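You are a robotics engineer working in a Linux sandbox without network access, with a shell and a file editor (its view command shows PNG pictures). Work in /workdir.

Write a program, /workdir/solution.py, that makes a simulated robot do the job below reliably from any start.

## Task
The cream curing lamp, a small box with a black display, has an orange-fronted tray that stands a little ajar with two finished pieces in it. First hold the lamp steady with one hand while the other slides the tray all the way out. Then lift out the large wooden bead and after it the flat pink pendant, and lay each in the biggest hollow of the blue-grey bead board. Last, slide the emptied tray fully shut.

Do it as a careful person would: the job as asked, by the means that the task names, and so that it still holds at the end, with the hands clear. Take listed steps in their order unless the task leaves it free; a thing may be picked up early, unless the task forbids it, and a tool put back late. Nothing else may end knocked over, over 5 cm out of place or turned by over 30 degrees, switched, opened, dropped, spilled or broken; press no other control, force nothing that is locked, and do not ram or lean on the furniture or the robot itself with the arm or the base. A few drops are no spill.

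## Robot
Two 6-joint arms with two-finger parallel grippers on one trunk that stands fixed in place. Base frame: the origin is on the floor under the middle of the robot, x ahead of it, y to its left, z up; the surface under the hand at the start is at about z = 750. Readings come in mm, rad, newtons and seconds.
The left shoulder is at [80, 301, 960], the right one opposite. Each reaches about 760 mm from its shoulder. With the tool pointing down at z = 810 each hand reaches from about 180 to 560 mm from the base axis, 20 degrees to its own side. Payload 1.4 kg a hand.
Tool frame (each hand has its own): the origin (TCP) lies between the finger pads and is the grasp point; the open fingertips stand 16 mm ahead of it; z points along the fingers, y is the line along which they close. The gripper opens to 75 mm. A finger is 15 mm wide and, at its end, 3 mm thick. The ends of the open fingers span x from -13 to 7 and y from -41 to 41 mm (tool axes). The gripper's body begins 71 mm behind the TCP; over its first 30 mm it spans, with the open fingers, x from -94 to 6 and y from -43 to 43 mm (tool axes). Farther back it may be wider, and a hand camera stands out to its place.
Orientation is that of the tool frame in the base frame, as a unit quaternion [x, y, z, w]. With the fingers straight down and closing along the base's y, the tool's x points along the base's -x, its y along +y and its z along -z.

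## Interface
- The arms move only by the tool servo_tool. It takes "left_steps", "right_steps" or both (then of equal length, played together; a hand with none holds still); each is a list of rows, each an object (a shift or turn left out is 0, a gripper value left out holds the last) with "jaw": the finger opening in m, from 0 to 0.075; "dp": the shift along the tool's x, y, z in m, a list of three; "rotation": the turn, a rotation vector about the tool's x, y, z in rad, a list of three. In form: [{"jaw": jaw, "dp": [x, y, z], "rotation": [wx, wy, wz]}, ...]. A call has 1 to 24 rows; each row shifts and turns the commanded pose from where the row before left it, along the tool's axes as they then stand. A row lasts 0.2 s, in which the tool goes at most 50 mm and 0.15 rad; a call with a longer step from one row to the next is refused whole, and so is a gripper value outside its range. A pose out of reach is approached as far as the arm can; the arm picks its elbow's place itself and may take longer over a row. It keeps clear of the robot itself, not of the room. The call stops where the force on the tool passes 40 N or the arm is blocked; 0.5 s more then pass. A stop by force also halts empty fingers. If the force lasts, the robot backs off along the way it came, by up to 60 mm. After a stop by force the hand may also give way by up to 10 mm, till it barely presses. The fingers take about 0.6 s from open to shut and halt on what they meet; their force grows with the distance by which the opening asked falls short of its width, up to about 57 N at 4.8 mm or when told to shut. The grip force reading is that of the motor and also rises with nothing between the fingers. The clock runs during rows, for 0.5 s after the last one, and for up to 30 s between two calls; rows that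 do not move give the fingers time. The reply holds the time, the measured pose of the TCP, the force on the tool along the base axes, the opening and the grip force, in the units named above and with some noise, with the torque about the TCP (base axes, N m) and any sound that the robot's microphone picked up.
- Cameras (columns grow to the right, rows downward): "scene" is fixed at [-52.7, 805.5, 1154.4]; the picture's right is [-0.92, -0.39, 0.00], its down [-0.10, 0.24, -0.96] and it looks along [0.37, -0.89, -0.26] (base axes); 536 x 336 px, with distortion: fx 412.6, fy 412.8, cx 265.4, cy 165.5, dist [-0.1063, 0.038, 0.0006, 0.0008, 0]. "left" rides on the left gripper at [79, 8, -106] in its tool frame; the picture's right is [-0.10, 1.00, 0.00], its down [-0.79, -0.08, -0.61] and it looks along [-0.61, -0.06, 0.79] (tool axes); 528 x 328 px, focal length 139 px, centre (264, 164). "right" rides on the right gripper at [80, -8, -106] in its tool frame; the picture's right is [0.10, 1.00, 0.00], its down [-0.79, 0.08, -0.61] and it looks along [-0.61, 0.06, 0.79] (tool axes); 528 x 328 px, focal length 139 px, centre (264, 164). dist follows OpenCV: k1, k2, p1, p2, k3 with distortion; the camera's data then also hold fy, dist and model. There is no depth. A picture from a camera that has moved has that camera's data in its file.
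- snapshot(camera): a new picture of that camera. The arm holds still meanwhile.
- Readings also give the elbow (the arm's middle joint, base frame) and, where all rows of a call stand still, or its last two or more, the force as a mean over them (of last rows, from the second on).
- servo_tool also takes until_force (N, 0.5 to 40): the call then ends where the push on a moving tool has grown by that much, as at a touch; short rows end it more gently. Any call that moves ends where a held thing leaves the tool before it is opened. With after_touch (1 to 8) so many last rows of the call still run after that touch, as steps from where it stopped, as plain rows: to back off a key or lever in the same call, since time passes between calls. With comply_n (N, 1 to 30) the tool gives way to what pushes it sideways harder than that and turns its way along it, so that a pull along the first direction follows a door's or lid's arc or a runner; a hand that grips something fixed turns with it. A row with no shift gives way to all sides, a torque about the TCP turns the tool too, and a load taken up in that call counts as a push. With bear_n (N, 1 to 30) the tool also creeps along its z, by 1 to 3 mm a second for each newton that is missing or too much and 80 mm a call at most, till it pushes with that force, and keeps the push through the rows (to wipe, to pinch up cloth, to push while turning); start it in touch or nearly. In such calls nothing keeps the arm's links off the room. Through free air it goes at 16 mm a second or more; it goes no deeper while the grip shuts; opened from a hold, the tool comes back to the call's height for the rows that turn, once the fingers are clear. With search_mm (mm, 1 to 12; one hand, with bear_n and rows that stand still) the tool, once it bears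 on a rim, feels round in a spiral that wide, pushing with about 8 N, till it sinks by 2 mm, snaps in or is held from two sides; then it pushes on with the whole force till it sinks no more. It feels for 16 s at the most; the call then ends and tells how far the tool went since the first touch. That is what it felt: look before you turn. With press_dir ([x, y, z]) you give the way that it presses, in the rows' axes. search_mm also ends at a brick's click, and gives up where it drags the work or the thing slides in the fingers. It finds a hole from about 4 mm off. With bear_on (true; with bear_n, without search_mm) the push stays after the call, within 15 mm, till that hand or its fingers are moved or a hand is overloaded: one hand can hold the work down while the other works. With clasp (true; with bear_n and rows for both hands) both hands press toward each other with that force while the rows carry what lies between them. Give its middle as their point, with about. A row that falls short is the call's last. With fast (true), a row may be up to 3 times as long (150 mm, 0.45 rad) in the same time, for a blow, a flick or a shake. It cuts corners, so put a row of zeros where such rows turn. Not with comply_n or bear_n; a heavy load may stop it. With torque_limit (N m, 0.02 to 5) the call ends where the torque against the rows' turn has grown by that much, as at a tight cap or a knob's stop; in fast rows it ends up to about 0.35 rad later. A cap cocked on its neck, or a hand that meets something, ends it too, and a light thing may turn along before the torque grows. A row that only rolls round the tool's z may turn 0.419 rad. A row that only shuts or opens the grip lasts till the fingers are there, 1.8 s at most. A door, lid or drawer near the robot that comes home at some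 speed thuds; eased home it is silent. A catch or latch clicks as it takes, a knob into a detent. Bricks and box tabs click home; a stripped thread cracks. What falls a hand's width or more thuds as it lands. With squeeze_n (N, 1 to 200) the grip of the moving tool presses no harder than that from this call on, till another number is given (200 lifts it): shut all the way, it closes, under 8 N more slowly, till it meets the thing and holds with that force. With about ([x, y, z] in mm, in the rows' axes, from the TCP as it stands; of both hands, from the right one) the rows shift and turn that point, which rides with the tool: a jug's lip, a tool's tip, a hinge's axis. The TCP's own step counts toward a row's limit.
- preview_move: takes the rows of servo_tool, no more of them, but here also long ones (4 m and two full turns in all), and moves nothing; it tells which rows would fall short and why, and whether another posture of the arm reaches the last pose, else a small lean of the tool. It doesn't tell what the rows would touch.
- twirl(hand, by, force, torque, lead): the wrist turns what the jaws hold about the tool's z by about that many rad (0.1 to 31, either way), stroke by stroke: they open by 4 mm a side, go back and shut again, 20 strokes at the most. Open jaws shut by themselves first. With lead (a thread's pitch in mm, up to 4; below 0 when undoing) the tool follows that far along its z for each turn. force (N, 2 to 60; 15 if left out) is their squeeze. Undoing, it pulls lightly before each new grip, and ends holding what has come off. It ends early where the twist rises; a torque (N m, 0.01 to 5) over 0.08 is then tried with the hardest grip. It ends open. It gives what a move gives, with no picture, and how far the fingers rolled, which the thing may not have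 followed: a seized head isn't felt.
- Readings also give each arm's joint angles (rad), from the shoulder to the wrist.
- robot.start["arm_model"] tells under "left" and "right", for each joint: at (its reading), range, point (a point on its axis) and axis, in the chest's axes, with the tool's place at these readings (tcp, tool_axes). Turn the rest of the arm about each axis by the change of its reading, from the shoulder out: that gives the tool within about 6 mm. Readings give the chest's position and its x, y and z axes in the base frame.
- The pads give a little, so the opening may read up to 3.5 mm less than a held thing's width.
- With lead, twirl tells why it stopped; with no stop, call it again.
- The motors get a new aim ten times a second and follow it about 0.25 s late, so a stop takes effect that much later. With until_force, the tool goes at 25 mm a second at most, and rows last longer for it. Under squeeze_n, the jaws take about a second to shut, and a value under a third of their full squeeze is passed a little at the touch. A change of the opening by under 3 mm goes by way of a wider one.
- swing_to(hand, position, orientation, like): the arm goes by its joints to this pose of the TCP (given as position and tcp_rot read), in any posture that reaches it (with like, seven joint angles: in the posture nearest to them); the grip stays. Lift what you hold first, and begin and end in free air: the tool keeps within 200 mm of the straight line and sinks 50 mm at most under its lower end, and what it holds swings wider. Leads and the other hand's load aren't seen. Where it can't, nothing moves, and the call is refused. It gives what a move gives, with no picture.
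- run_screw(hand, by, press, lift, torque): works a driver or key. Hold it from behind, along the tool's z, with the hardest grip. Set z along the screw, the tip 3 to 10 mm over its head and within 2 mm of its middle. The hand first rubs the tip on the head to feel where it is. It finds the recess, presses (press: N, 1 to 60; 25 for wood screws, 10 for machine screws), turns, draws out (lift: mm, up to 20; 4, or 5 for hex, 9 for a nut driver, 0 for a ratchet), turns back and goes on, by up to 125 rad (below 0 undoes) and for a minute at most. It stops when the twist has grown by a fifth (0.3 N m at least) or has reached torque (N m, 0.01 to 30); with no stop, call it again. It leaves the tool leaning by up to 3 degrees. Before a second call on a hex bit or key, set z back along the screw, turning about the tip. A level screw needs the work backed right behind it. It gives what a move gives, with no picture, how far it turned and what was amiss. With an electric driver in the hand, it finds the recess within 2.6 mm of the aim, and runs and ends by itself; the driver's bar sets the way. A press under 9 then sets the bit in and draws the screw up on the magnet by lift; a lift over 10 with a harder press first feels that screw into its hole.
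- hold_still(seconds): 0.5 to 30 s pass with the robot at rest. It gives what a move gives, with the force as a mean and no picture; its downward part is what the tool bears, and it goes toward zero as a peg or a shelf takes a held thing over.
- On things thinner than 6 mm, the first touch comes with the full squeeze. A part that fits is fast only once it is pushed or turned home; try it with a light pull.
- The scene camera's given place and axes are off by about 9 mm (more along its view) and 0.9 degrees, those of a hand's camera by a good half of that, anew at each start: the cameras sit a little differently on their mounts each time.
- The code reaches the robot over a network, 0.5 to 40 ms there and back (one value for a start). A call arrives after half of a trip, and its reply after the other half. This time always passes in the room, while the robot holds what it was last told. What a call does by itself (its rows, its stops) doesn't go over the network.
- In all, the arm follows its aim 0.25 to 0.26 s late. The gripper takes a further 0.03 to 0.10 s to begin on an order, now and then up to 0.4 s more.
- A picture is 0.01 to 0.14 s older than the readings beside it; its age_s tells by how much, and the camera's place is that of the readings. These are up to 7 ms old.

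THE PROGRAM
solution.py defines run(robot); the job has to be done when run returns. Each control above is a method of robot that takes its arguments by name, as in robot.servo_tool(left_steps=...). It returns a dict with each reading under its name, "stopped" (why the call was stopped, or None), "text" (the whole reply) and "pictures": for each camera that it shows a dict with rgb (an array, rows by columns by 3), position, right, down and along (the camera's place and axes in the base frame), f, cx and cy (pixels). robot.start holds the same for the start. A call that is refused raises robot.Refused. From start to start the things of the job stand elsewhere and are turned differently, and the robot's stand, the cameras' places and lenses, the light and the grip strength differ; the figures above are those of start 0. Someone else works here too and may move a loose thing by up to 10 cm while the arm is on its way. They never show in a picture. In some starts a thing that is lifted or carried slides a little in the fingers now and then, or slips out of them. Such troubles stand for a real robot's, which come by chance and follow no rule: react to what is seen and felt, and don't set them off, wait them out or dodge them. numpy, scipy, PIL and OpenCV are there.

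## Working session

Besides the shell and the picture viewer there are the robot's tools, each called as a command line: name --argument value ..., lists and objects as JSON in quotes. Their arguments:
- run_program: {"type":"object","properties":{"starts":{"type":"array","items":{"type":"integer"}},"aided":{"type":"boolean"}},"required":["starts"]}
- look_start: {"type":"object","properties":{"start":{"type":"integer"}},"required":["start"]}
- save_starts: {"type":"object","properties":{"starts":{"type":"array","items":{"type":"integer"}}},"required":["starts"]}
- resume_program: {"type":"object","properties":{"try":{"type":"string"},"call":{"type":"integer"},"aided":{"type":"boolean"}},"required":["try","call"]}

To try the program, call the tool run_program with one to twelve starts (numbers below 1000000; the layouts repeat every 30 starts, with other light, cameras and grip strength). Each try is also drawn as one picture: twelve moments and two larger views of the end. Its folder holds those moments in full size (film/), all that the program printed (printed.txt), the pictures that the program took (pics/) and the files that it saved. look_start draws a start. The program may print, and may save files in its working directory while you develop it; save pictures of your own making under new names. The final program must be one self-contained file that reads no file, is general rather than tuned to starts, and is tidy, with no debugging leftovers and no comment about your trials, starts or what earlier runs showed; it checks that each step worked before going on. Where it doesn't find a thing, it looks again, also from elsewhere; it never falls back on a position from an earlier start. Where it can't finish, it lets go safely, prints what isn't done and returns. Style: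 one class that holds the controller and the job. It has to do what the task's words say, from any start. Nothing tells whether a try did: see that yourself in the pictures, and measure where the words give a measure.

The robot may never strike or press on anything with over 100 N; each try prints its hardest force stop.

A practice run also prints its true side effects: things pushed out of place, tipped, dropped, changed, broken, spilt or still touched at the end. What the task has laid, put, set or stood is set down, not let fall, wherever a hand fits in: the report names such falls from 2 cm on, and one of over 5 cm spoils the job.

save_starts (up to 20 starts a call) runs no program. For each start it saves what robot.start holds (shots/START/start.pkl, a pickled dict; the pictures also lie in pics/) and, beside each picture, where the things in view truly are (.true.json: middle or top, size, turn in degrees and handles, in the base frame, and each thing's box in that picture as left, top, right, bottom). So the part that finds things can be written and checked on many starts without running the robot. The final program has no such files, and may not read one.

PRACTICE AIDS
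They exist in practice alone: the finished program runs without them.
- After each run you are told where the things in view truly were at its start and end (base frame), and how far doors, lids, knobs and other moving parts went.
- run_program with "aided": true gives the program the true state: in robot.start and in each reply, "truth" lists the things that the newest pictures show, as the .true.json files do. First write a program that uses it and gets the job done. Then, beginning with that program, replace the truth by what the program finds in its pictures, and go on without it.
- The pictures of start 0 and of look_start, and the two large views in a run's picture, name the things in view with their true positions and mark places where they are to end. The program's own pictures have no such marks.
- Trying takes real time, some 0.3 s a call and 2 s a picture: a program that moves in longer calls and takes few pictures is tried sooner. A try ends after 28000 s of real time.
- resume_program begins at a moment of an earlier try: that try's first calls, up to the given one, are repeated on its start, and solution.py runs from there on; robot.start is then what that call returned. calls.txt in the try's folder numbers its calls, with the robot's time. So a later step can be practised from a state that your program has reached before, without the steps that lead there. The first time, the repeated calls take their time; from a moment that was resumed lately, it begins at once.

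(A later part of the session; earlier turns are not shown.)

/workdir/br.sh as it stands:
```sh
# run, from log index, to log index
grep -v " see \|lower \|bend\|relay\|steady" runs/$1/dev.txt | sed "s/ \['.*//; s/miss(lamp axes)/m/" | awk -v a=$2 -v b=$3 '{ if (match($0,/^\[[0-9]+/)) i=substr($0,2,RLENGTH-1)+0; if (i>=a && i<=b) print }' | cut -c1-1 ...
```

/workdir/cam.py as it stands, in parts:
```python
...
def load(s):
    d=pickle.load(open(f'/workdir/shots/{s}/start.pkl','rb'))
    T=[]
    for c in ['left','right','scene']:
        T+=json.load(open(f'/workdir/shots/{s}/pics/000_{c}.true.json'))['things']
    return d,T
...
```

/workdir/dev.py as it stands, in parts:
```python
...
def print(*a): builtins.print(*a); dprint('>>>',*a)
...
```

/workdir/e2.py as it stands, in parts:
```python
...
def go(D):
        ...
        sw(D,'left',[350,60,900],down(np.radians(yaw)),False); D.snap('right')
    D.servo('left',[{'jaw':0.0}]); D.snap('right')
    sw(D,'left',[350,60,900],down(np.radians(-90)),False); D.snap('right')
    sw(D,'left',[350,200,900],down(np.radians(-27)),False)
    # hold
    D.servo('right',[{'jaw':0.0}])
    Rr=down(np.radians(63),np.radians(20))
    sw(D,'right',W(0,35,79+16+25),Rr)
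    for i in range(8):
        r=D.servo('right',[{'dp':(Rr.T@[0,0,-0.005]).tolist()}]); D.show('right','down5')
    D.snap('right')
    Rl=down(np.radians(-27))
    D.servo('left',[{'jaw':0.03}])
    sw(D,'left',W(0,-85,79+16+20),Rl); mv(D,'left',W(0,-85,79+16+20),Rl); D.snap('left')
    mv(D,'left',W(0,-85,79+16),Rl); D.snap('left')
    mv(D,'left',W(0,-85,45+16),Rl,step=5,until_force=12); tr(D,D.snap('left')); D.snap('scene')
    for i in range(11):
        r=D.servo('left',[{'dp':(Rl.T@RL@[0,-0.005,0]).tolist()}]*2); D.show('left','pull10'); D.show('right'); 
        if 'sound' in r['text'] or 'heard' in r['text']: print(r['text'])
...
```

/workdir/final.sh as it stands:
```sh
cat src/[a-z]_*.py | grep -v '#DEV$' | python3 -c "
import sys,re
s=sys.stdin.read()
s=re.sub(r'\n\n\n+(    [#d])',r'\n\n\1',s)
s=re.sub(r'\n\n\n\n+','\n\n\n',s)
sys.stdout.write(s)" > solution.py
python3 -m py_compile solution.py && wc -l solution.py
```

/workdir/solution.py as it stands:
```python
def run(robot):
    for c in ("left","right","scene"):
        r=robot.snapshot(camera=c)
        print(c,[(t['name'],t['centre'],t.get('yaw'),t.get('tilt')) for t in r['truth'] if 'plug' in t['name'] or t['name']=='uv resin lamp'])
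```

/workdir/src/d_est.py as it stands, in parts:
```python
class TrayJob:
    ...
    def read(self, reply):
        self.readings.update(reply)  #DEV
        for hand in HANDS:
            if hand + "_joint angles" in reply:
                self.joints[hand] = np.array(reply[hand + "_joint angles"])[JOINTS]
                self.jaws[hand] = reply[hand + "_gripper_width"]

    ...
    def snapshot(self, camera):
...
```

resume_program --try "052_start327" --call 130 --aided true

```text
start 327: the program ran to its end; ended at 274 s after 3 calls; force stops 0; side effects: uv lamp plug tipped; uv lamp is still touched; pendant is still touched; picture: runs/053_start327/film.png
truly, at the start (base frame, mm): uv resin lamp middle [322.0, -11.0, 790.0], turned 153.0 degrees; uv lamp tray middle [341.0, 27.0, 768.0], slid to 20.0 (shut 0.0, open 95.0); large wooden bead middle [361.0, 17.0, 771.0], turned 153.0 degrees; near bead board big well top [274.0, -395.0, 754.0], turned -180.0 degrees; resin pendant middle [325.0, 29.0, 766.0], turned 153.0 degrees; uv lamp start key middle [300.0, 34.0, 829.0], slid to -0.0 (shut 0.0, open 2.0); uv resin lamp plug middle [281.0, -137.0, 771.0], turned -134.0 degrees; uv resin lamp cord middle [303.0, -133.0, 770.0]; white triangle scoop middle [368.0, -307.0, 770.0], turned 26.0 degrees; near bead board middle [274.0, -350.0, 757.0], turned -180.0 degrees; clear elastic spool middle [175.0, -332.0, 770.0], turned 180.0 degrees; metal bangle middle [555.0, -117.0, 753.0], turned -135.0 degrees; resin pendant middle [613.0, -41.0, 752.0], turned -105.0 degrees; cleaner start key middle [660.0, -224.0, 801.0], slid to -0.0 (shut 0.0, open 2.0)
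truly, at the end (base frame, mm): uv resin lamp middle [322.0, -10.0, 790.0], turned 153.0 degrees; uv lamp tray middle [376.0, 93.0, 768.0], slid to 95.0 (shut 0.0, open 95.0); large wooden bead middle [296.0, -396.0, 761.0], turned 90.0 degrees; near bead board big well top [274.0, -395.0, 754.0], turned -180.0 degrees; resin pendant middle [362.0, 95.0, 785.0], turned 152.0 degrees; uv lamp start key middle [300.0, 35.0, 829.0], slid to -0.0 (shut 0.0, open 2.0); uv resin lamp plug middle [283.0, -96.0, 774.0], turned 134.0 degrees; uv resin lamp cord middle [302.0, -134.0, 762.0]; metal bangle middle [555.0, -117.0, 753.0], turned -135.0 degrees; white triangle scoop middle [368.0, -307.0, 770.0], turned 26.0 degrees; resin pendant middle [613.0, -41.0, 752.0], turned -105.0 degrees; near bead board middle [274.0, -350.0, 757.0], turned -180.0 degrees; resin pendant middle [645.0, -24.0, 752.0], turned -130.0 degrees; clear elastic spool middle [175.0, -332.0, 770.0], turned 180.0 degrees; cleaner start key middle [660.0, -224.0, 801.0], slid to -0.0 (shut 0.0, open 2.0)
truly, parts that move: uv lamp tray slides from 0 (shut) to 95 (open) mm: 20 at the start, 20 to 95 on the way, 95 at the end; uv lamp start key slides from 0 (shut) to 2 (open) mm: -0 at the start, -0 to -0 on the way, -0 at the end; cleaner start key slides from 0 (shut) to 2 (open) mm: -0 at the start, -0 to -0 on the way, -0 at the end; tweezer arm turns from 0 (shut) to 8 (open) degrees: -0 at the start, -0 to -0 on the way, -0 at the end; cleaner lid turns from 0 (shut) to 102 (open) degrees: -0 at the start, -0 to -0 on the way, -0 at the end
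left [('uv resin lamp', [322.0, -10.0, 790.0], 153.0, 0), ('uv resin lamp plug', [283.0, -96.0, 774.0], 134.0, 173)]
right [('uv resin lamp', [322.0, -10.0, 790.0], 153.0, 0), ('uv resin lamp plug', [283.0, -96.0, 774.0], 134.0, 173)]
scene [('uv resin lamp', [322.0, -10.0, 790.0], 153.0, 0), ('uv resin lamp plug', [283.0, -96.0, 774.0], 134.0, 173)]
```

resume_program --try "052_start327" --call 127 --aided true

```text
start 327: the program ran to its end; ended at 269 s after 3 calls; force stops 0; side effects: uv lamp plug tipped; uv lamp is still touched; picture: runs/054_start327/film.png
truly, at the start (base frame, mm): uv resin lamp middle [322.0, -11.0, 790.0], turned 153.0 degrees; uv lamp tray middle [341.0, 27.0, 768.0], slid to 20.0 (shut 0.0, open 95.0); large wooden bead middle [361.0, 17.0, 771.0], turned 153.0 degrees; near bead board big well top [274.0, -395.0, 754.0], turned -180.0 degrees; resin pendant middle [325.0, 29.0, 766.0], turned 153.0 degrees; uv lamp start key middle [300.0, 34.0, 829.0], slid to -0.0 (shut 0.0, open 2.0); uv resin lamp plug middle [281.0, -137.0, 771.0], turned -134.0 degrees; uv resin lamp cord middle [303.0, -133.0, 770.0]; white triangle scoop middle [368.0, -307.0, 770.0], turned 26.0 degrees; near bead board middle [274.0, -350.0, 757.0], turned -180.0 degrees; clear elastic spool middle [175.0, -332.0, 770.0], turned 180.0 degrees; metal bangle middle [555.0, -117.0, 753.0], turned -135.0 degrees; resin pendant middle [613.0, -41.0, 752.0], turned -105.0 degrees; cleaner start key middle [660.0, -224.0, 801.0], slid to -0.0 (shut 0.0, open 2.0)
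truly, at the end (base frame, mm): uv resin lamp middle [322.0, -10.0, 790.0], turned 153.0 degrees; uv lamp tray middle [376.0, 93.0, 768.0], slid to 95.0 (shut 0.0, open 95.0); large wooden bead middle [296.0, -396.0, 761.0], turned 90.0 degrees; near bead board big well top [274.0, -395.0, 754.0], turned -180.0 degrees; resin pendant middle [360.0, 96.0, 766.0], turned 153.0 degrees; uv lamp start key middle [300.0, 35.0, 829.0], slid to -0.0 (shut 0.0, open 2.0); uv resin lamp plug middle [283.0, -96.0, 774.0], turned 134.0 degrees; uv resin lamp cord middle [302.0, -134.0, 762.0]; metal bangle middle [555.0, -117.0, 753.0], turned -135.0 degrees; white triangle scoop middle [368.0, -307.0, 770.0], turned 26.0 degrees; resin pendant middle [613.0, -41.0, 752.0], turned -105.0 degrees; near bead board middle [274.0, -350.0, 757.0], turned -180.0 degrees; resin pendant middle [645.0, -24.0, 752.0], turned -130.0 degrees; clear elastic spool middle [175.0, -332.0, 770.0], turned 180.0 degrees; cleaner start key middle [660.0, -224.0, 801.0], slid to -0.0 (shut 0.0, open 2.0)
truly, parts that move: uv lamp tray slides from 0 (shut) to 95 (open) mm: 20 at the start, 20 to 95 on the way, 95 at the end; uv lamp start key slides from 0 (shut) to 2 (open) mm: -0 at the start, -0 to -0 on the way, -0 at the end; cleaner start key slides from 0 (shut) to 2 (open) mm: -0 at the start, -0 to -0 on the way, -0 at the end; tweezer arm turns from 0 (shut) to 8 (open) degrees: -0 at the start, -0 to -0 on the way, -0 at the end; cleaner lid turns from 0 (shut) to 102 (open) degrees: -0 at the start, -0 to -0 on the way, -0 at the end
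left [('uv resin lamp', [322.0, -10.0, 790.0], 153.0, 0), ('uv resin lamp plug', [283.0, -96.0, 774.0], 134.0, 173)]
right [('uv resin lamp', [322.0, -10.0, 790.0], 153.0, 0), ('uv resin lamp plug', [283.0, -96.0, 774.0], 134.0, 173)]
scene [('uv resin lamp', [322.0, -10.0, 790.0], 153.0, 0), ('uv resin lamp plug', [283.0, -96.0, 774.0], 134.0, 173)]
```

```bash
cd /workdir && cat > t73.py <<'E'
import pickle,sys,numpy as np
run,first,last,extra=sys.argv[1],int(sys.argv[2]),int(sys.argv[3]),float(sys.argv[4])
log=[e for e in pickle.load(open(f'/workdir/runs/{run}/log.pkl','rb')) if e[0] not in('state','note','piece')]
calls=[(n,k) for n,k,r in log[first+1:last+1] if n!='snapshot']
for c in range(first-3,last+1):
    n,k,r=log[c]
    if n=='servo_tool':
        h='left' if 'left_steps' in k else 'right'; R=k[h+'_steps']
        print(c,h,len(R),np.round([1000*np.linalg.norm(x.get('dp',[0])) for x in R],1),np.round(r['left_position'],1),r['left_contact_force'],np.round(r['right_position'],1),r['right_contact_force'])
open('solution.py','w').write(f'''
def run(robot):
    if {extra}: r=robot.servo_tool(right_steps=[{{"dp":[0,0,{extra}/3000]}}]*3); print(r['right_position'],r['right_contact_force'])
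    for n,k in {calls!r}:
        r=getattr(robot,n)(**k)
        t=[(t['centre'],t.get('tilt')) for t in robot.snapshot(camera='right')['truth'] if 'plug' in t['name']]
        print(r['left_position'],r['left_contact_force'],r['right_position'],r['right_contact_force'],t)
''')
E
python3 t73.py 052_start327 124 130 8
```

```text
121 right 8 [0.6 2.5 3.8 4.4 4.4 3.8 2.5 0.9] [361.2 101.3 871.3] [1.3, -1.4, 0.1] [311.2 -48.3 851.7] [1.2, -1.4, 8.6]
123 left 6 [10.5 10.1 13.4 13.4  9.8  3.6] [362.5 102.1 818.3] [3.4, -2.7, 0.2] [311.3 -48.4 851.7] [0.0, -1.0, 6.9]
125 left 4 [2.4 5.8 5.8 2.4] [362.5 102.9 801.9] [-1.1, -0.5, 1.4] [311.3 -48.4 851.7] [0.7, -1.0, 7.2]
126 left 5 [1.3 3.5 4.3 3.5 1.3] [363.5 102.8 787.7] [1.4, -2.6, 0.3] [311.3 -48.4 851.7] [1.2, -0.8, 7.0]
127 left 6 [0.4 1.2 1.6 1.5 1.1 0.4] [361.5 102.4 781.6] [-1.5, 1.1, 1.6] [311.3 -48.4 851.7] [0.4, -1.4, 8.1]
128 left 1 [2.8] [361.  102.8 781.7] [-2.9, 1.9, 1.3] [311.3 -48.4 851.7] [0.3, -0.7, 7.3]
129 left 1 [0.] [361.  103.5 781.6] [-2.0, 1.0, -0.2] [311.5 -48.5 851.6] [2.3, -0.6, 10.4]
130 left 6 [7.1 4.6 5.  5.  3.7 1.4] [364.1 100.9 800.6] [0.6, -1.4, -2.3] [311.3 -48.4 851.7] [1.3, -1.0, 9.3]
```

resume_program --try "052_start327" --call 124 --aided true

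```text
start 327: the program ran to its end; ended at 274 s after 13 calls; force stops 0; side effects: uv lamp plug tipped; uv lamp is still touched; pendant is still touched; picture: runs/055_start327/film.png
truly, at the start (base frame, mm): uv resin lamp middle [322.0, -11.0, 790.0], turned 153.0 degrees; uv lamp tray middle [341.0, 27.0, 768.0], slid to 20.0 (shut 0.0, open 95.0); large wooden bead middle [361.0, 17.0, 771.0], turned 153.0 degrees; near bead board big well top [274.0, -395.0, 754.0], turned -180.0 degrees; resin pendant middle [325.0, 29.0, 766.0], turned 153.0 degrees; uv lamp start key middle [300.0, 34.0, 829.0], slid to -0.0 (shut 0.0, open 2.0); uv resin lamp plug middle [281.0, -137.0, 771.0], turned -134.0 degrees; uv resin lamp cord middle [303.0, -133.0, 770.0]; white triangle scoop middle [368.0, -307.0, 770.0], turned 26.0 degrees; near bead board middle [274.0, -350.0, 757.0], turned -180.0 degrees; clear elastic spool middle [175.0, -332.0, 770.0], turned 180.0 degrees; metal bangle middle [555.0, -117.0, 753.0], turned -135.0 degrees; resin pendant middle [613.0, -41.0, 752.0], turned -105.0 degrees; cleaner start key middle [660.0, -224.0, 801.0], slid to -0.0 (shut 0.0, open 2.0)
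truly, at the end (base frame, mm): uv resin lamp middle [322.0, -10.0, 790.0], turned 153.0 degrees; uv lamp tray middle [376.0, 94.0, 768.0], slid to 95.0 (shut 0.0, open 95.0); large wooden bead middle [296.0, -396.0, 761.0], turned 90.0 degrees; near bead board big well top [274.0, -395.0, 754.0], turned -180.0 degrees; resin pendant middle [362.0, 95.0, 784.0], turned 153.0 degrees; uv lamp start key middle [300.0, 35.0, 829.0], slid to -0.0 (shut 0.0, open 2.0); uv resin lamp plug middle [283.0, -96.0, 774.0], turned 134.0 degrees; uv resin lamp cord middle [302.0, -134.0, 762.0]; metal bangle middle [555.0, -117.0, 753.0], turned -135.0 degrees; white triangle scoop middle [368.0, -307.0, 770.0], turned 26.0 degrees; resin pendant middle [613.0, -41.0, 752.0], turned -105.0 degrees; near bead board middle [274.0, -350.0, 757.0], turned -180.0 degrees; resin pendant middle [645.0, -24.0, 752.0], turned -130.0 degrees; clear elastic spool middle [175.0, -332.0, 770.0], turned 180.0 degrees; cleaner start key middle [660.0, -224.0, 801.0], slid to -0.0 (shut 0.0, open 2.0)
truly, parts that move: uv lamp tray slides from 0 (shut) to 95 (open) mm: 20 at the start, 20 to 95 on the way, 95 at the end; uv lamp start key slides from 0 (shut) to 2 (open) mm: -0 at the start, -0 to -0 on the way, -0 at the end; cleaner start key slides from 0 (shut) to 2 (open) mm: -0 at the start, -0 to -0 on the way, -0 at the end; tweezer arm turns from 0 (shut) to 8 (open) degrees: -0 at the start, -0 to -0 on the way, -0 at the end; cleaner lid turns from 0 (shut) to 102 (open) degrees: -0 at the start, -0 to -0 on the way, -0 at the end
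[311.0, -48.0, 851.2] [-0.9, -3.9, 12.9]
[362.3, 103.0, 801.4] [-1.8, 0.0, 1.1] [311.0, -48.0, 851.2] [-1.5, -3.3, 13.4] [([283.0, -96.0, 774.0], 173)]
[364.5, 101.6, 789.3] [-1.6, -0.2, 2.4] [311.0, -48.0, 851.2] [-1.8, -3.5, 13.2] [([283.0, -96.0, 774.0], 173)]
[363.6, 101.9, 782.2] [-0.9, 0.1, 1.8] [311.1, -48.0, 851.2] [-1.7, -4.0, 12.7] [([283.0, -96.0, 774.0], 173)]
[363.0, 101.6, 782.3] [-2.4, 1.2, 1.1] [311.1, -48.0, 851.2] [-1.9, -3.6, 13.3] [([283.0, -96.0, 774.0], 173)]
[363.3, 102.0, 782.3] [0.3, -0.7, 0.6] [311.1, -48.0, 851.2] [-1.5, -3.3, 13.2] [([283.0, -96.0, 774.0], 173)]
[364.5, 100.9, 800.8] [1.5, 0.3, -2.8] [311.1, -48.0, 851.2] [-1.9, -4.3, 12.8] [([283.0, -96.0, 774.0], 173)]
```

```bash
cd /workdir && python3 t73.py 052_start327 124 127 0 >/dev/null && python3 - <<'E'
s=open('/workdir/solution.py').read()
s=s.replace("def run(robot):\n","""def run(robot):
    robot.hold_still(seconds=5)
    print([(t['centre'],t.get('tilt')) for t in robot.snapshot(camera='right')['truth'] if 'plug' in t['name']])
""")
open('/workdir/solution.py','w').write(s)
E
```

```text
(no output)
```

resume_program --try "052_start327" --call 124 --aided true

```text
start 327: the program ran to its end; ended at 273 s after 8 calls; force stops 0; side effects: uv lamp plug tipped; uv lamp is still touched; picture: runs/056_start327/film.png
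truly, at the start (base frame, mm): uv resin lamp middle [322.0, -11.0, 790.0], turned 153.0 degrees; uv lamp tray middle [341.0, 27.0, 768.0], slid to 20.0 (shut 0.0, open 95.0); large wooden bead middle [361.0, 17.0, 771.0], turned 153.0 degrees; near bead board big well top [274.0, -395.0, 754.0], turned -180.0 degrees; resin pendant middle [325.0, 29.0, 766.0], turned 153.0 degrees; uv lamp start key middle [300.0, 34.0, 829.0], slid to -0.0 (shut 0.0, open 2.0); uv resin lamp plug middle [281.0, -137.0, 771.0], turned -134.0 degrees; uv resin lamp cord middle [303.0, -133.0, 770.0]; white triangle scoop middle [368.0, -307.0, 770.0], turned 26.0 degrees; near bead board middle [274.0, -350.0, 757.0], turned -180.0 degrees; clear elastic spool middle [175.0, -332.0, 770.0], turned 180.0 degrees; metal bangle middle [555.0, -117.0, 753.0], turned -135.0 degrees; resin pendant middle [613.0, -41.0, 752.0], turned -105.0 degrees; cleaner start key middle [660.0, -224.0, 801.0], slid to -0.0 (shut 0.0, open 2.0)
truly, at the end (base frame, mm): uv resin lamp middle [322.0, -10.0, 790.0], turned 153.0 degrees; uv lamp tray middle [376.0, 93.0, 768.0], slid to 95.0 (shut 0.0, open 95.0); large wooden bead middle [296.0, -396.0, 761.0], turned 90.0 degrees; near bead board big well top [274.0, -395.0, 754.0], turned -180.0 degrees; resin pendant middle [360.0, 96.0, 766.0], turned 153.0 degrees; uv lamp start key middle [300.0, 35.0, 829.0], slid to -0.0 (shut 0.0, open 2.0); uv resin lamp plug middle [281.0, -101.0, 774.0], turned 138.0 degrees; uv resin lamp cord middle [303.0, -136.0, 763.0]; metal bangle middle [555.0, -117.0, 753.0], turned -135.0 degrees; white triangle scoop middle [368.0, -307.0, 770.0], turned 26.0 degrees; resin pendant middle [613.0, -41.0,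 752.0], turned -105.0 degrees; near bead board middle [274.0, -350.0, 757.0], turned -180.0 degrees; clear elastic cord middle [168.0, -309.0, 766.0]; resin pendant middle [645.0, -24.0, 752.0], turned -130.0 degrees; clear elastic spool middle [175.0, -332.0, 770.0], turned 180.0 degrees; cleaner start key middle [660.0, -224.0, 801.0], slid to -0.0 (shut 0.0, open 2.0)
truly, parts that move: uv lamp tray slides from 0 (shut) to 95 (open) mm: 20 at the start, 20 to 95 on the way, 95 at the end; uv lamp start key slides from 0 (shut) to 2 (open) mm: -0 at the start, -0 to -0 on the way, -0 at the end; cleaner start key slides from 0 (shut) to 2 (open) mm: -0 at the start, -0 to -0 on the way, -0 at the end
[([281.0, -101.0, 774.0], 172)]
[362.3, 102.9, 802.2] [-0.1, -0.9, 0.9] [311.2, -48.2, 851.6] [0.5, -0.4, 8.5] [([281.0, -101.0, 774.0], 172)]
[363.6, 102.1, 788.5] [0.0, -0.9, 1.4] [311.4, -48.4, 851.5] [1.1, 0.0, 9.8] [([281.0, -101.0, 774.0], 172)]
[363.7, 101.1, 783.8] [0.0, 0.0, 2.0] [311.2, -48.2, 851.6] [0.8, -0.3, 8.1] [([281.0, -101.0, 774.0], 172)]
```

```bash
cd /workdir && python3 t73.py 052_start327 118 121 0 && python3 - <<'E'
s=open('/workdir/solution.py').read()
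s=s.replace("def run(robot):\n","""def run(robot):
    def show(): print([(t['centre'],t.get('tilt')) for t in robot.snapshot(camera='scene')['truth'] if 'plug' in t['name'] or t['name'] in ('uv resin lamp','uv lamp start key','uv lamp tray')])
    robot.hold_still(seconds=15)
    show()
""")
s+="""    for i in range(8):
        robot.hold_still(seconds=1); show()
"""
open('/workdir/solution.py','w').write(s)
E
```

```text
115 left 23 [2.2 3.5 3.5 4.8 5.9 6.9 7.8 8.4 8.9 9.1 9.2 9.1 8.9 8.5 8.1 7.6 6.9 6.2
 5.3 4.3 3.1 1.9 0.6] [361.2 100.9 871.2] [3.3, -2.3, 0.1] [ 261.  -416.5  996.2] [1.0, -1.4, 1.2]
117 right 23 [ 3.8  6.7  9.4 12.2 15.4 18.5 21.2 23.6 25.6 27.1 28.1 28.6 28.5 27.8
 26.6 24.9 22.6 19.9 16.9 13.5  9.8  6.   2. ] [361.2 101.2 871.2] [2.4, -1.4, -1.0] [311.5 -48.9 886.3] [1.0, -0.3, 2.0]
119 right 1 [0.] [361.2 101.2 871.3] [2.1, -1.8, -0.5] [310.8 -48.5 885.7] [0.1, -0.6, 1.5]
120 right 3 [4.7 9.4 4.7] [361.2 101.2 871.3] [2.1, -2.5, -0.2] [311.6 -48.1 867.8] [0.5, 0.6, 2.5]
121 right 8 [0.6 2.5 3.8 4.4 4.4 3.8 2.5 0.9] [361.2 101.3 871.3] [1.3, -1.4, 0.1] [311.2 -48.3 851.7] [1.2, -1.4, 8.6]
```

resume_program --try "052_start327" --call 118 --aided true

```text
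start 327: the program ran to its end; ended at 289 s after 24 calls; force stops 0; side effects: uv lamp plug tipped; uv lamp is still touched; picture: runs/057_start327/film.png
truly, at the start (base frame, mm): uv resin lamp middle [322.0, -11.0, 790.0], turned 153.0 degrees; uv lamp tray middle [341.0, 27.0, 768.0], slid to 20.0 (shut 0.0, open 95.0); large wooden bead middle [361.0, 17.0, 771.0], turned 153.0 degrees; near bead board big well top [274.0, -395.0, 754.0], turned -180.0 degrees; resin pendant middle [325.0, 29.0, 766.0], turned 153.0 degrees; uv lamp start key middle [300.0, 34.0, 829.0], slid to -0.0 (shut 0.0, open 2.0); uv resin lamp plug middle [281.0, -137.0, 771.0], turned -134.0 degrees; uv resin lamp cord middle [303.0, -133.0, 770.0]; white triangle scoop middle [368.0, -307.0, 770.0], turned 26.0 degrees; near bead board middle [274.0, -350.0, 757.0], turned -180.0 degrees; clear elastic spool middle [175.0, -332.0, 770.0], turned 180.0 degrees; metal bangle middle [555.0, -117.0, 753.0], turned -135.0 degrees; resin pendant middle [613.0, -41.0, 752.0], turned -105.0 degrees; cleaner start key middle [660.0, -224.0, 801.0], slid to -0.0 (shut 0.0, open 2.0)
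truly, at the end (base frame, mm): uv resin lamp middle [322.0, -10.0, 790.0], turned 153.0 degrees; uv lamp tray middle [376.0, 93.0, 768.0], slid to 95.0 (shut 0.0, open 95.0); large wooden bead middle [296.0, -396.0, 761.0], turned 90.0 degrees; near bead board big well top [274.0, -395.0, 754.0], turned -180.0 degrees; resin pendant middle [360.0, 96.0, 766.0], turned 153.0 degrees; uv lamp start key middle [300.0, 35.0, 829.0], slid to -0.0 (shut 0.0, open 2.0); uv resin lamp plug middle [282.0, -96.0, 774.0], turned 135.0 degrees; uv resin lamp cord middle [302.0, -134.0, 762.0]; white triangle scoop middle [368.0, -307.0, 770.0], turned 26.0 degrees; metal bangle middle [555.0, -117.0, 753.0], turned -135.0 degrees; near bead board middle [274.0, -350.0, 757.0], turned -180.0 degrees; resin pendant middle [613.0, -41.0, 752.0], turned -105.0 degrees; clear elastic spool middle [175.0, -332.0, 770.0], turned 180.0 degrees; resin pendant middle [645.0, -24.0, 752.0], turned -130.0 degrees; cleaner start key middle [660.0, -224.0, 801.0], slid to -0.0 (shut 0.0, open 2.0)
truly, parts that move: uv lamp tray slides from 0 (shut) to 95 (open) mm: 20 at the start, 20 to 95 on the way, 95 at the end; uv lamp start key slides from 0 (shut) to 2 (open) mm: -0 at the start, -0 to -0 on the way, -0 at the end; cleaner start key slides from 0 (shut) to 2 (open) mm: -0 at the start, -0 to -0 on the way, -0 at the end; tweezer arm turns from 0 (shut) to 8 (open) degrees: -0 at the start, -0 to -0 on the way, -0 at the end; cleaner lid turns from 0 (shut) to 102 (open) degrees: -0 at the start, -0 to -0 on the way, -0 at the end
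[([322.0, -10.0, 790.0], 0), ([376.0, 93.0, 768.0], None), ([300.0, 35.0, 829.0], None), ([281.0, -137.0, 771.0], 1)]
[361.3, 101.4, 871.6] [1.5, -1.4, -0.6] [311.1, -48.4, 884.6] [1.4, -0.3, 0.4] [([281.0, -137.0, 771.0], 1)]
[361.3, 101.4, 871.7] [1.5, -1.9, -1.1] [311.2, -48.0, 867.6] [-0.3, -1.0, 2.3] [([281.0, -137.0, 771.0], 1)]
[361.4, 101.5, 871.7] [1.2, -1.8, 0.5] [311.2, -48.7, 851.6] [1.0, -0.2, 8.0] [([281.0, -137.0, 771.0], 1)]
[([322.0, -10.0, 790.0], 0), ([376.0, 93.0, 768.0], None), ([300.0, 35.0, 829.0], None), ([281.0, -137.0, 771.0], 1)]
[([322.0, -10.0, 790.0], 0), ([376.0, 93.0, 768.0], None), ([300.0, 35.0, 829.0], None), ([281.0, -137.0, 771.0], 1)]
[([322.0, -10.0, 790.0], 0), ([376.0, 93.0, 768.0], None), ([300.0, 35.0, 829.0], None), ([281.0, -137.0, 771.0], 1)]
[([322.0, -10.0, 790.0], 0), ([376.0, 93.0, 768.0], None), ([300.0, 35.0, 829.0], None), ([282.0, -96.0, 774.0], 173)]
[([322.0, -10.0, 790.0], 0), ([376.0, 93.0, 768.0], None), ([300.0, 35.0, 829.0], None), ([282.0, -96.0, 774.0], 173)]
[([322.0, -10.0, 790.0], 0), ([376.0, 93.0, 768.0], None), ([300.0, 35.0, 829.0], None), ([282.0, -96.0, 774.0], 173)]
[([322.0, -10.0, 790.0], 0), ([376.0, 93.0, 768.0], None), ([300.0, 35.0, 829.0], None), ([282.0, -96.0, 774.0], 173)]
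[([322.0, -10.0, 790.0], 0), ([376.0, 93.0, 768.0], None), ([300.0, 35.0, 829.0], None), ([282.0, -96.0, 774.0], 173)]
```

```bash
cd /workdir && cat > t74.py <<'E'
import pickle,sys,numpy as np
from scipy.spatial.transform import Rotation
run,first,last=sys.argv[1],int(sys.argv[2]),int(sys.argv[3]); dy,dz=float(sys.argv[4]),float(sys.argv[5])
log=[e for e in pickle.load(open(f'/workdir/runs/{run}/log.pkl','rb')) if e[0] not in('state','note','piece')]
calls=[(n,k) for n,k,r in log[first+1:last+1] if n!='snapshot']
R=Rotation.from_quat(log[first+1][2]['right_tcp_rot']).as_matrix()
a=np.radians(153); d=R.T@np.array([-np.sin(a)*dy,np.cos(a)*dy,dz])/3000
open('solution.py','w').write(f'''
def run(robot):
    def show(): print([(t['centre'],t.get('tilt')) for t in robot.snapshot(camera='scene')['truth'] if 'plug' in t['name'] or t['name'] in ('uv resin lamp','uv lamp start key')])
    robot.servo_tool(right_steps=[{{"dp":{d.tolist()}}}]*3)
    for n,k in {calls!r}:
        r=getattr(robot,n)(**k)
    print(r['right_position'],r['right_contact_force'])
    for i in range(4):
        robot.hold_still(seconds=5); show()
''')
E
python3 t74.py 052_start327 118 121 -25 0
```

```text
(no output)
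```

resume_program --try "052_start327" --call 118 --aided true

```text
start 327: the program ran to its end; ended at 284 s after 12 calls; force stops 0; side effects: uv lamp plug tipped; uv lamp is still touched; picture: runs/058_start327/film.png
truly, at the start (base frame, mm): uv resin lamp middle [322.0, -11.0, 790.0], turned 153.0 degrees; uv lamp tray middle [341.0, 27.0, 768.0], slid to 20.0 (shut 0.0, open 95.0); large wooden bead middle [361.0, 17.0, 771.0], turned 153.0 degrees; near bead board big well top [274.0, -395.0, 754.0], turned -180.0 degrees; resin pendant middle [325.0, 29.0, 766.0], turned 153.0 degrees; uv lamp start key middle [300.0, 34.0, 829.0], slid to -0.0 (shut 0.0, open 2.0); uv resin lamp plug middle [281.0, -137.0, 771.0], turned -134.0 degrees; uv resin lamp cord middle [303.0, -133.0, 770.0]; white triangle scoop middle [368.0, -307.0, 770.0], turned 26.0 degrees; near bead board middle [274.0, -350.0, 757.0], turned -180.0 degrees; clear elastic spool middle [175.0, -332.0, 770.0], turned 180.0 degrees; metal bangle middle [555.0, -117.0, 753.0], turned -135.0 degrees; resin pendant middle [613.0, -41.0, 752.0], turned -105.0 degrees; cleaner start key middle [660.0, -224.0, 801.0], slid to -0.0 (shut 0.0, open 2.0)
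truly, at the end (base frame, mm): uv resin lamp middle [322.0, -10.0, 790.0], turned 153.0 degrees; uv lamp tray middle [376.0, 94.0, 768.0], slid to 95.0 (shut 0.0, open 95.0); large wooden bead middle [296.0, -396.0, 761.0], turned 90.0 degrees; near bead board big well top [274.0, -395.0, 754.0], turned -180.0 degrees; resin pendant middle [360.0, 96.0, 766.0], turned 153.0 degrees; uv lamp start key middle [300.0, 35.0, 829.0], slid to -0.0 (shut 0.0, open 2.0); uv resin lamp plug middle [281.0, -99.0, 774.0], turned 138.0 degrees; uv resin lamp cord middle [303.0, -135.0, 763.0]; metal bangle middle [555.0, -117.0, 753.0], turned -135.0 degrees; white triangle scoop middle [368.0, -307.0, 770.0], turned 26.0 degrees; resin pendant middle [613.0, -41.0, 752.0], turned -105.0 degrees; near bead board middle [274.0, -350.0, 757.0], turned -180.0 degrees; clear elastic cord middle [168.0, -309.0, 766.0]; resin pendant middle [645.0, -24.0, 752.0], turned -130.0 degrees; clear elastic spool middle [175.0, -332.0, 770.0], turned 180.0 degrees; cleaner start key middle [660.0, -224.0, 801.0], slid to -0.0 (shut 0.0, open 2.0)
truly, parts that move: uv lamp tray slides from 0 (shut) to 95 (open) mm: 20 at the start, 20 to 95 on the way, 95 at the end; uv lamp start key slides from 0 (shut) to 2 (open) mm: -0 at the start, -0 to -0 on the way, -0 at the end; cleaner start key slides from 0 (shut) to 2 (open) mm: -0 at the start, -0 to -0 on the way, -0 at the end
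[322.3, -27.0, 851.9] [-0.4, -1.3, 8.0]
[([322.0, -10.0, 790.0], 0), ([300.0, 35.0, 829.0], None), ([281.0, -99.0, 774.0], 172)]
[([322.0, -10.0, 790.0], 0), ([300.0, 35.0, 829.0], None), ([281.0, -99.0, 774.0], 172)]
[([322.0, -10.0, 790.0], 0), ([300.0, 35.0, 829.0], None), ([281.0, -99.0, 774.0], 172)]
[([322.0, -10.0, 790.0], 0), ([300.0, 35.0, 829.0], None), ([281.0, -99.0, 774.0], 172)]
```

```bash
cd /workdir && for r in 050_start327 051_start327; do grep "hold \|leaned\|under way\|gripped\|>>>" runs/$r/dev.txt | sed "s/miss(lamp axes)/m/" | cut -c1-130; echo; done; ls -d runs/*start27 runs/*start57 runs/*start87 runs/*start177 runs/*327
```

```text
[33 t57] hold right m [-0.9  1.6  1.3] F [ 1.5  3.1 10. ] slant 12.7 w 0.0
[44 t68] under way left m [ 0.8 -2.9  1.3] F [-4.1  0.6 -1.2] slant 4.6 w 40.0
[47 t74] leaned left m [-0.4  2.4 -0.4] F [2.  1.9 0.4] slant 6.3 w 40.0
[79 t122] hold right m [-1.5 -0.2  1.4] F [-1.5  0.7  8.2] slant 11.4 w 0.0
[97 t135] gripped left m [ 0.  -0.1 -3.1] F [1.5 0.  2. ] slant 34.4 w 17.4
[140 t196] gripped right m [ 0.4 -1.9 -1.8] F [ 2.2  5.5 -1. ] slant 17.2 w 17.9
[189 t260] hold right m [0.5 0.5 0.7] F [1.8 3.6 5.4] slant 10.8 w 0.3
[204 t271] gripped left m [-0.8 -0.7  0.4] F [1.2 0.3 0.9] slant 22.9 w 25.8
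[248 t330] gripped right m [-0.7 -2.2  1.9] F [-1.3 -3.3  0.5] slant 11.5 w 25.5
>>> Trouble: the pendant has come down on something.
[319 t428] leaned left m [-1.2 -2.3  2.5] F [-2.4 -1.6 -1.8] slant 17.4 w 0.0
>>> The job is done.

[32 t56] hold right m [-0.1  1.   0.6] F [ 0.8  2.8 11.3] slant 12.3 w 0.0
[44 t68] under way left m [ 0.9 -3.5  0.9] F [-4.6  0.6 -1.1] slant 6.4 w 40.0
[47 t74] leaned left m [-0.8  2.8 -0.8] F [3.6 2.1 0.4] slant 8.8 w 40.0
[79 t126] hold right m [-0.3  0.9  0.9] F [0.4 1.1 8.7] slant 8.2 w 0.0
[93 t136] gripped left m [-0.7 -0.4 -3.3] F [ 0.5  0.1 -0. ] slant 11.5 w 17.9
[137 t204] gripped right m [-1.3 -0.9 -1.7] F [ 0.3 -0.4  0.6] slant 17.2 w 17.9
[186 t267] hold right m [0.3 1.7 1.1] F [ 0.1 -1.   6.7] slant 8.6 w 0.0
[202 t281] gripped left m [ 1.5  0.2 -2.3] F [1.1 0.1 0.5] slant 22.9 w 4.2
>>> Trouble: the fingers missed the pendant.
[233 t338] hold right m [0.1 1.7 1. ] F [0.  2.1 6.9] slant 10.2 w 0.0
[247 t348] gripped left m [ 1.6  0.8 -0.5] F [ 1.7 -0.1  0.6] slant 11.5 w 25.8
[296 t422] gripped right m [-0.2 -1.9 -0.2] F [-0.6 -0.7  0.1] slant 17.2 w 25.8
[340 t482] leaned left m [-0.3 -1.3  1.8] F [-2.5 -2.2 -1.3] slant 16.8 w 0.0
>>> The job is done.

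runs/005_start27
runs/009_start27
runs/012_start27
runs/014_start27
runs/015_start27
runs/016_start27
runs/017_start27
runs/030_start27
runs/031_start27
runs/032_start27
runs/033_start27
runs/035_start177
runs/044_start327
runs/045_start327
runs/046_start327
runs/050_start327
runs/051_start327
runs/052_start327
runs/053_start327
runs/054_start327
runs/055_start327
runs/056_start327
runs/057_start327
runs/058_start327ls: cannot access 'runs/*start57': No such file or directory
ls: cannot access 'runs/*start87': No such file or directory
```

```bash
cd /workdir && cat > t75.py <<'E'
import pickle,sys,numpy as np, copy
from scipy.spatial.transform import Rotation
run,first,last=sys.argv[1],int(sys.argv[2]),int(sys.argv[3]); dx,dy=float(sys.argv[4]),float(sys.argv[5])
log=[e for e in pickle.load(open(f'/workdir/runs/{run}/log.pkl','rb')) if e[0] not in('state','note','piece')]
calls=[(n,copy.deepcopy(k)) for n,k,r in log[first+1:last+1] if n!='snapshot']
R=Rotation.from_quat(log[last][2]['right_tcp_rot']).as_matrix()
a=np.radians(153); d=R.T@np.array([np.cos(a)*dx-np.sin(a)*dy,np.sin(a)*dx+np.cos(a)*dy,0])/3000
for row in calls[-1][1]['right_steps'][-3:]: row['dp']=(np.array(row['dp'])+d).tolist()
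open('solution.py','w').write(f'''
def run(robot):
    def show(): print([(t['centre'],t.get('tilt')) for t in robot.snapshot(camera='scene')['truth'] if 'plug' in t['name'] or t['name'] in ('uv resin lamp','uv lamp start key','uv lamp tray')])
    for n,k in {calls!r}:
        r=getattr(robot,n)(**k)
    print(r['right_position'],r['right_contact_force'])
    for i in range(6):
        robot.hold_still(seconds=5); show()
''')
E
python3 t75.py 052_start327 118 121 0 8
```

```text
(no output)
```

resume_program --try "052_start327" --call 118 --aided true

```text
start 327: the program ran to its end; ended at 294 s after 15 calls; force stops 0; side effects: uv lamp plug tipped; uv lamp is still touched; picture: runs/059_start327/film.png
truly, at the start (base frame, mm): uv resin lamp middle [322.0, -11.0, 790.0], turned 153.0 degrees; uv lamp tray middle [341.0, 27.0, 768.0], slid to 20.0 (shut 0.0, open 95.0); large wooden bead middle [361.0, 17.0, 771.0], turned 153.0 degrees; near bead board big well top [274.0, -395.0, 754.0], turned -180.0 degrees; resin pendant middle [325.0, 29.0, 766.0], turned 153.0 degrees; uv lamp start key middle [300.0, 34.0, 829.0], slid to -0.0 (shut 0.0, open 2.0); uv resin lamp plug middle [281.0, -137.0, 771.0], turned -134.0 degrees; uv resin lamp cord middle [303.0, -133.0, 770.0]; white triangle scoop middle [368.0, -307.0, 770.0], turned 26.0 degrees; near bead board middle [274.0, -350.0, 757.0], turned -180.0 degrees; clear elastic spool middle [175.0, -332.0, 770.0], turned 180.0 degrees; metal bangle middle [555.0, -117.0, 753.0], turned -135.0 degrees; resin pendant middle [613.0, -41.0, 752.0], turned -105.0 degrees; cleaner start key middle [660.0, -224.0, 801.0], slid to -0.0 (shut 0.0, open 2.0)
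truly, at the end (base frame, mm): uv resin lamp middle [322.0, -10.0, 790.0], turned 153.0 degrees; uv lamp tray middle [376.0, 93.0, 768.0], slid to 95.0 (shut 0.0, open 95.0); large wooden bead middle [296.0, -396.0, 761.0], turned 90.0 degrees; near bead board big well top [274.0, -395.0, 754.0], turned -180.0 degrees; resin pendant middle [360.0, 96.0, 766.0], turned 153.0 degrees; uv lamp start key middle [300.0, 35.0, 829.0], slid to -0.0 (shut 0.0, open 2.0); uv resin lamp plug middle [281.0, -102.0, 774.0], turned 139.0 degrees; uv resin lamp cord middle [303.0, -137.0, 763.0]; white triangle scoop middle [368.0, -307.0, 770.0], turned 26.0 degrees; metal bangle middle [555.0, -117.0, 753.0], turned -135.0 degrees; near bead board middle [274.0, -350.0, 757.0], turned -180.0 degrees; resin pendant middle [613.0, -41.0, 752.0], turned -105.0 degrees; clear elastic spool middle [175.0, -332.0, 770.0], turned 180.0 degrees; resin pendant middle [645.0, -24.0, 752.0], turned -130.0 degrees; cleaner start key middle [660.0, -224.0, 801.0], slid to -0.0 (shut 0.0, open 2.0)
truly, parts that move: uv lamp tray slides from 0 (shut) to 95 (open) mm: 20 at the start, 20 to 95 on the way, 95 at the end; uv lamp start key slides from 0 (shut) to 2 (open) mm: -0 at the start, -0 to -0 on the way, -0 at the end; cleaner start key slides from 0 (shut) to 2 (open) mm: -0 at the start, -0 to -0 on the way, -0 at the end
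[310.9, -50.7, 851.6] [0.9, 1.0, 6.8]
[([322.0, -10.0, 790.0], 0), ([376.0, 93.0, 768.0], None), ([300.0, 35.0, 829.0], None), ([281.0, -137.0, 771.0], 1)]
[([322.0, -10.0, 790.0], 0), ([376.0, 93.0, 768.0], None), ([300.0, 35.0, 829.0], None), ([281.0, -102.0, 774.0], 171)]
[([322.0, -10.0, 790.0], 0), ([376.0, 93.0, 768.0], None), ([300.0, 35.0, 829.0], None), ([281.0, -102.0, 774.0], 171)]
[([322.0, -10.0, 790.0], 0), ([376.0, 93.0, 768.0], None), ([300.0, 35.0, 829.0], None), ([281.0, -102.0, 774.0], 171)]
[([322.0, -10.0, 790.0], 0), ([376.0, 93.0, 768.0], None), ([300.0, 35.0, 829.0], None), ([281.0, -102.0, 774.0], 171)]
[([322.0, -10.0, 790.0], 0), ([376.0, 93.0, 768.0], None), ([300.0, 35.0, 829.0], None), ([281.0, -102.0, 774.0], 171)]
```

```bash
cd /workdir && sh final.sh && grep -n -i "truth\|#DEV\|pickle\|open(\|self.say\|note2\|note3\|note4\|self.note" solution.py; grep -c "" solution.py; grep -n "^class \|^def run" solution.py; tail -8 solution.py; python3 -m pyflakes solution.py 2>&1 | head; awk 'length>135' solution.py | wc -l; cp solution.py final_v1.py
```

```text
1637 solution.py
1637
590:class TrayJob:
1636:def run(robot):
        self.achieve(4, self.let_go)
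        for hand in HANDS:
            self.attempt(self.park, hand)
        print("Not done: " + "; ".join(step[0] for step in steps) + "." if steps else "The job is done.")


def run(robot):
    TrayJob(robot).run()
python3.13: No module named pyflakes
0
```

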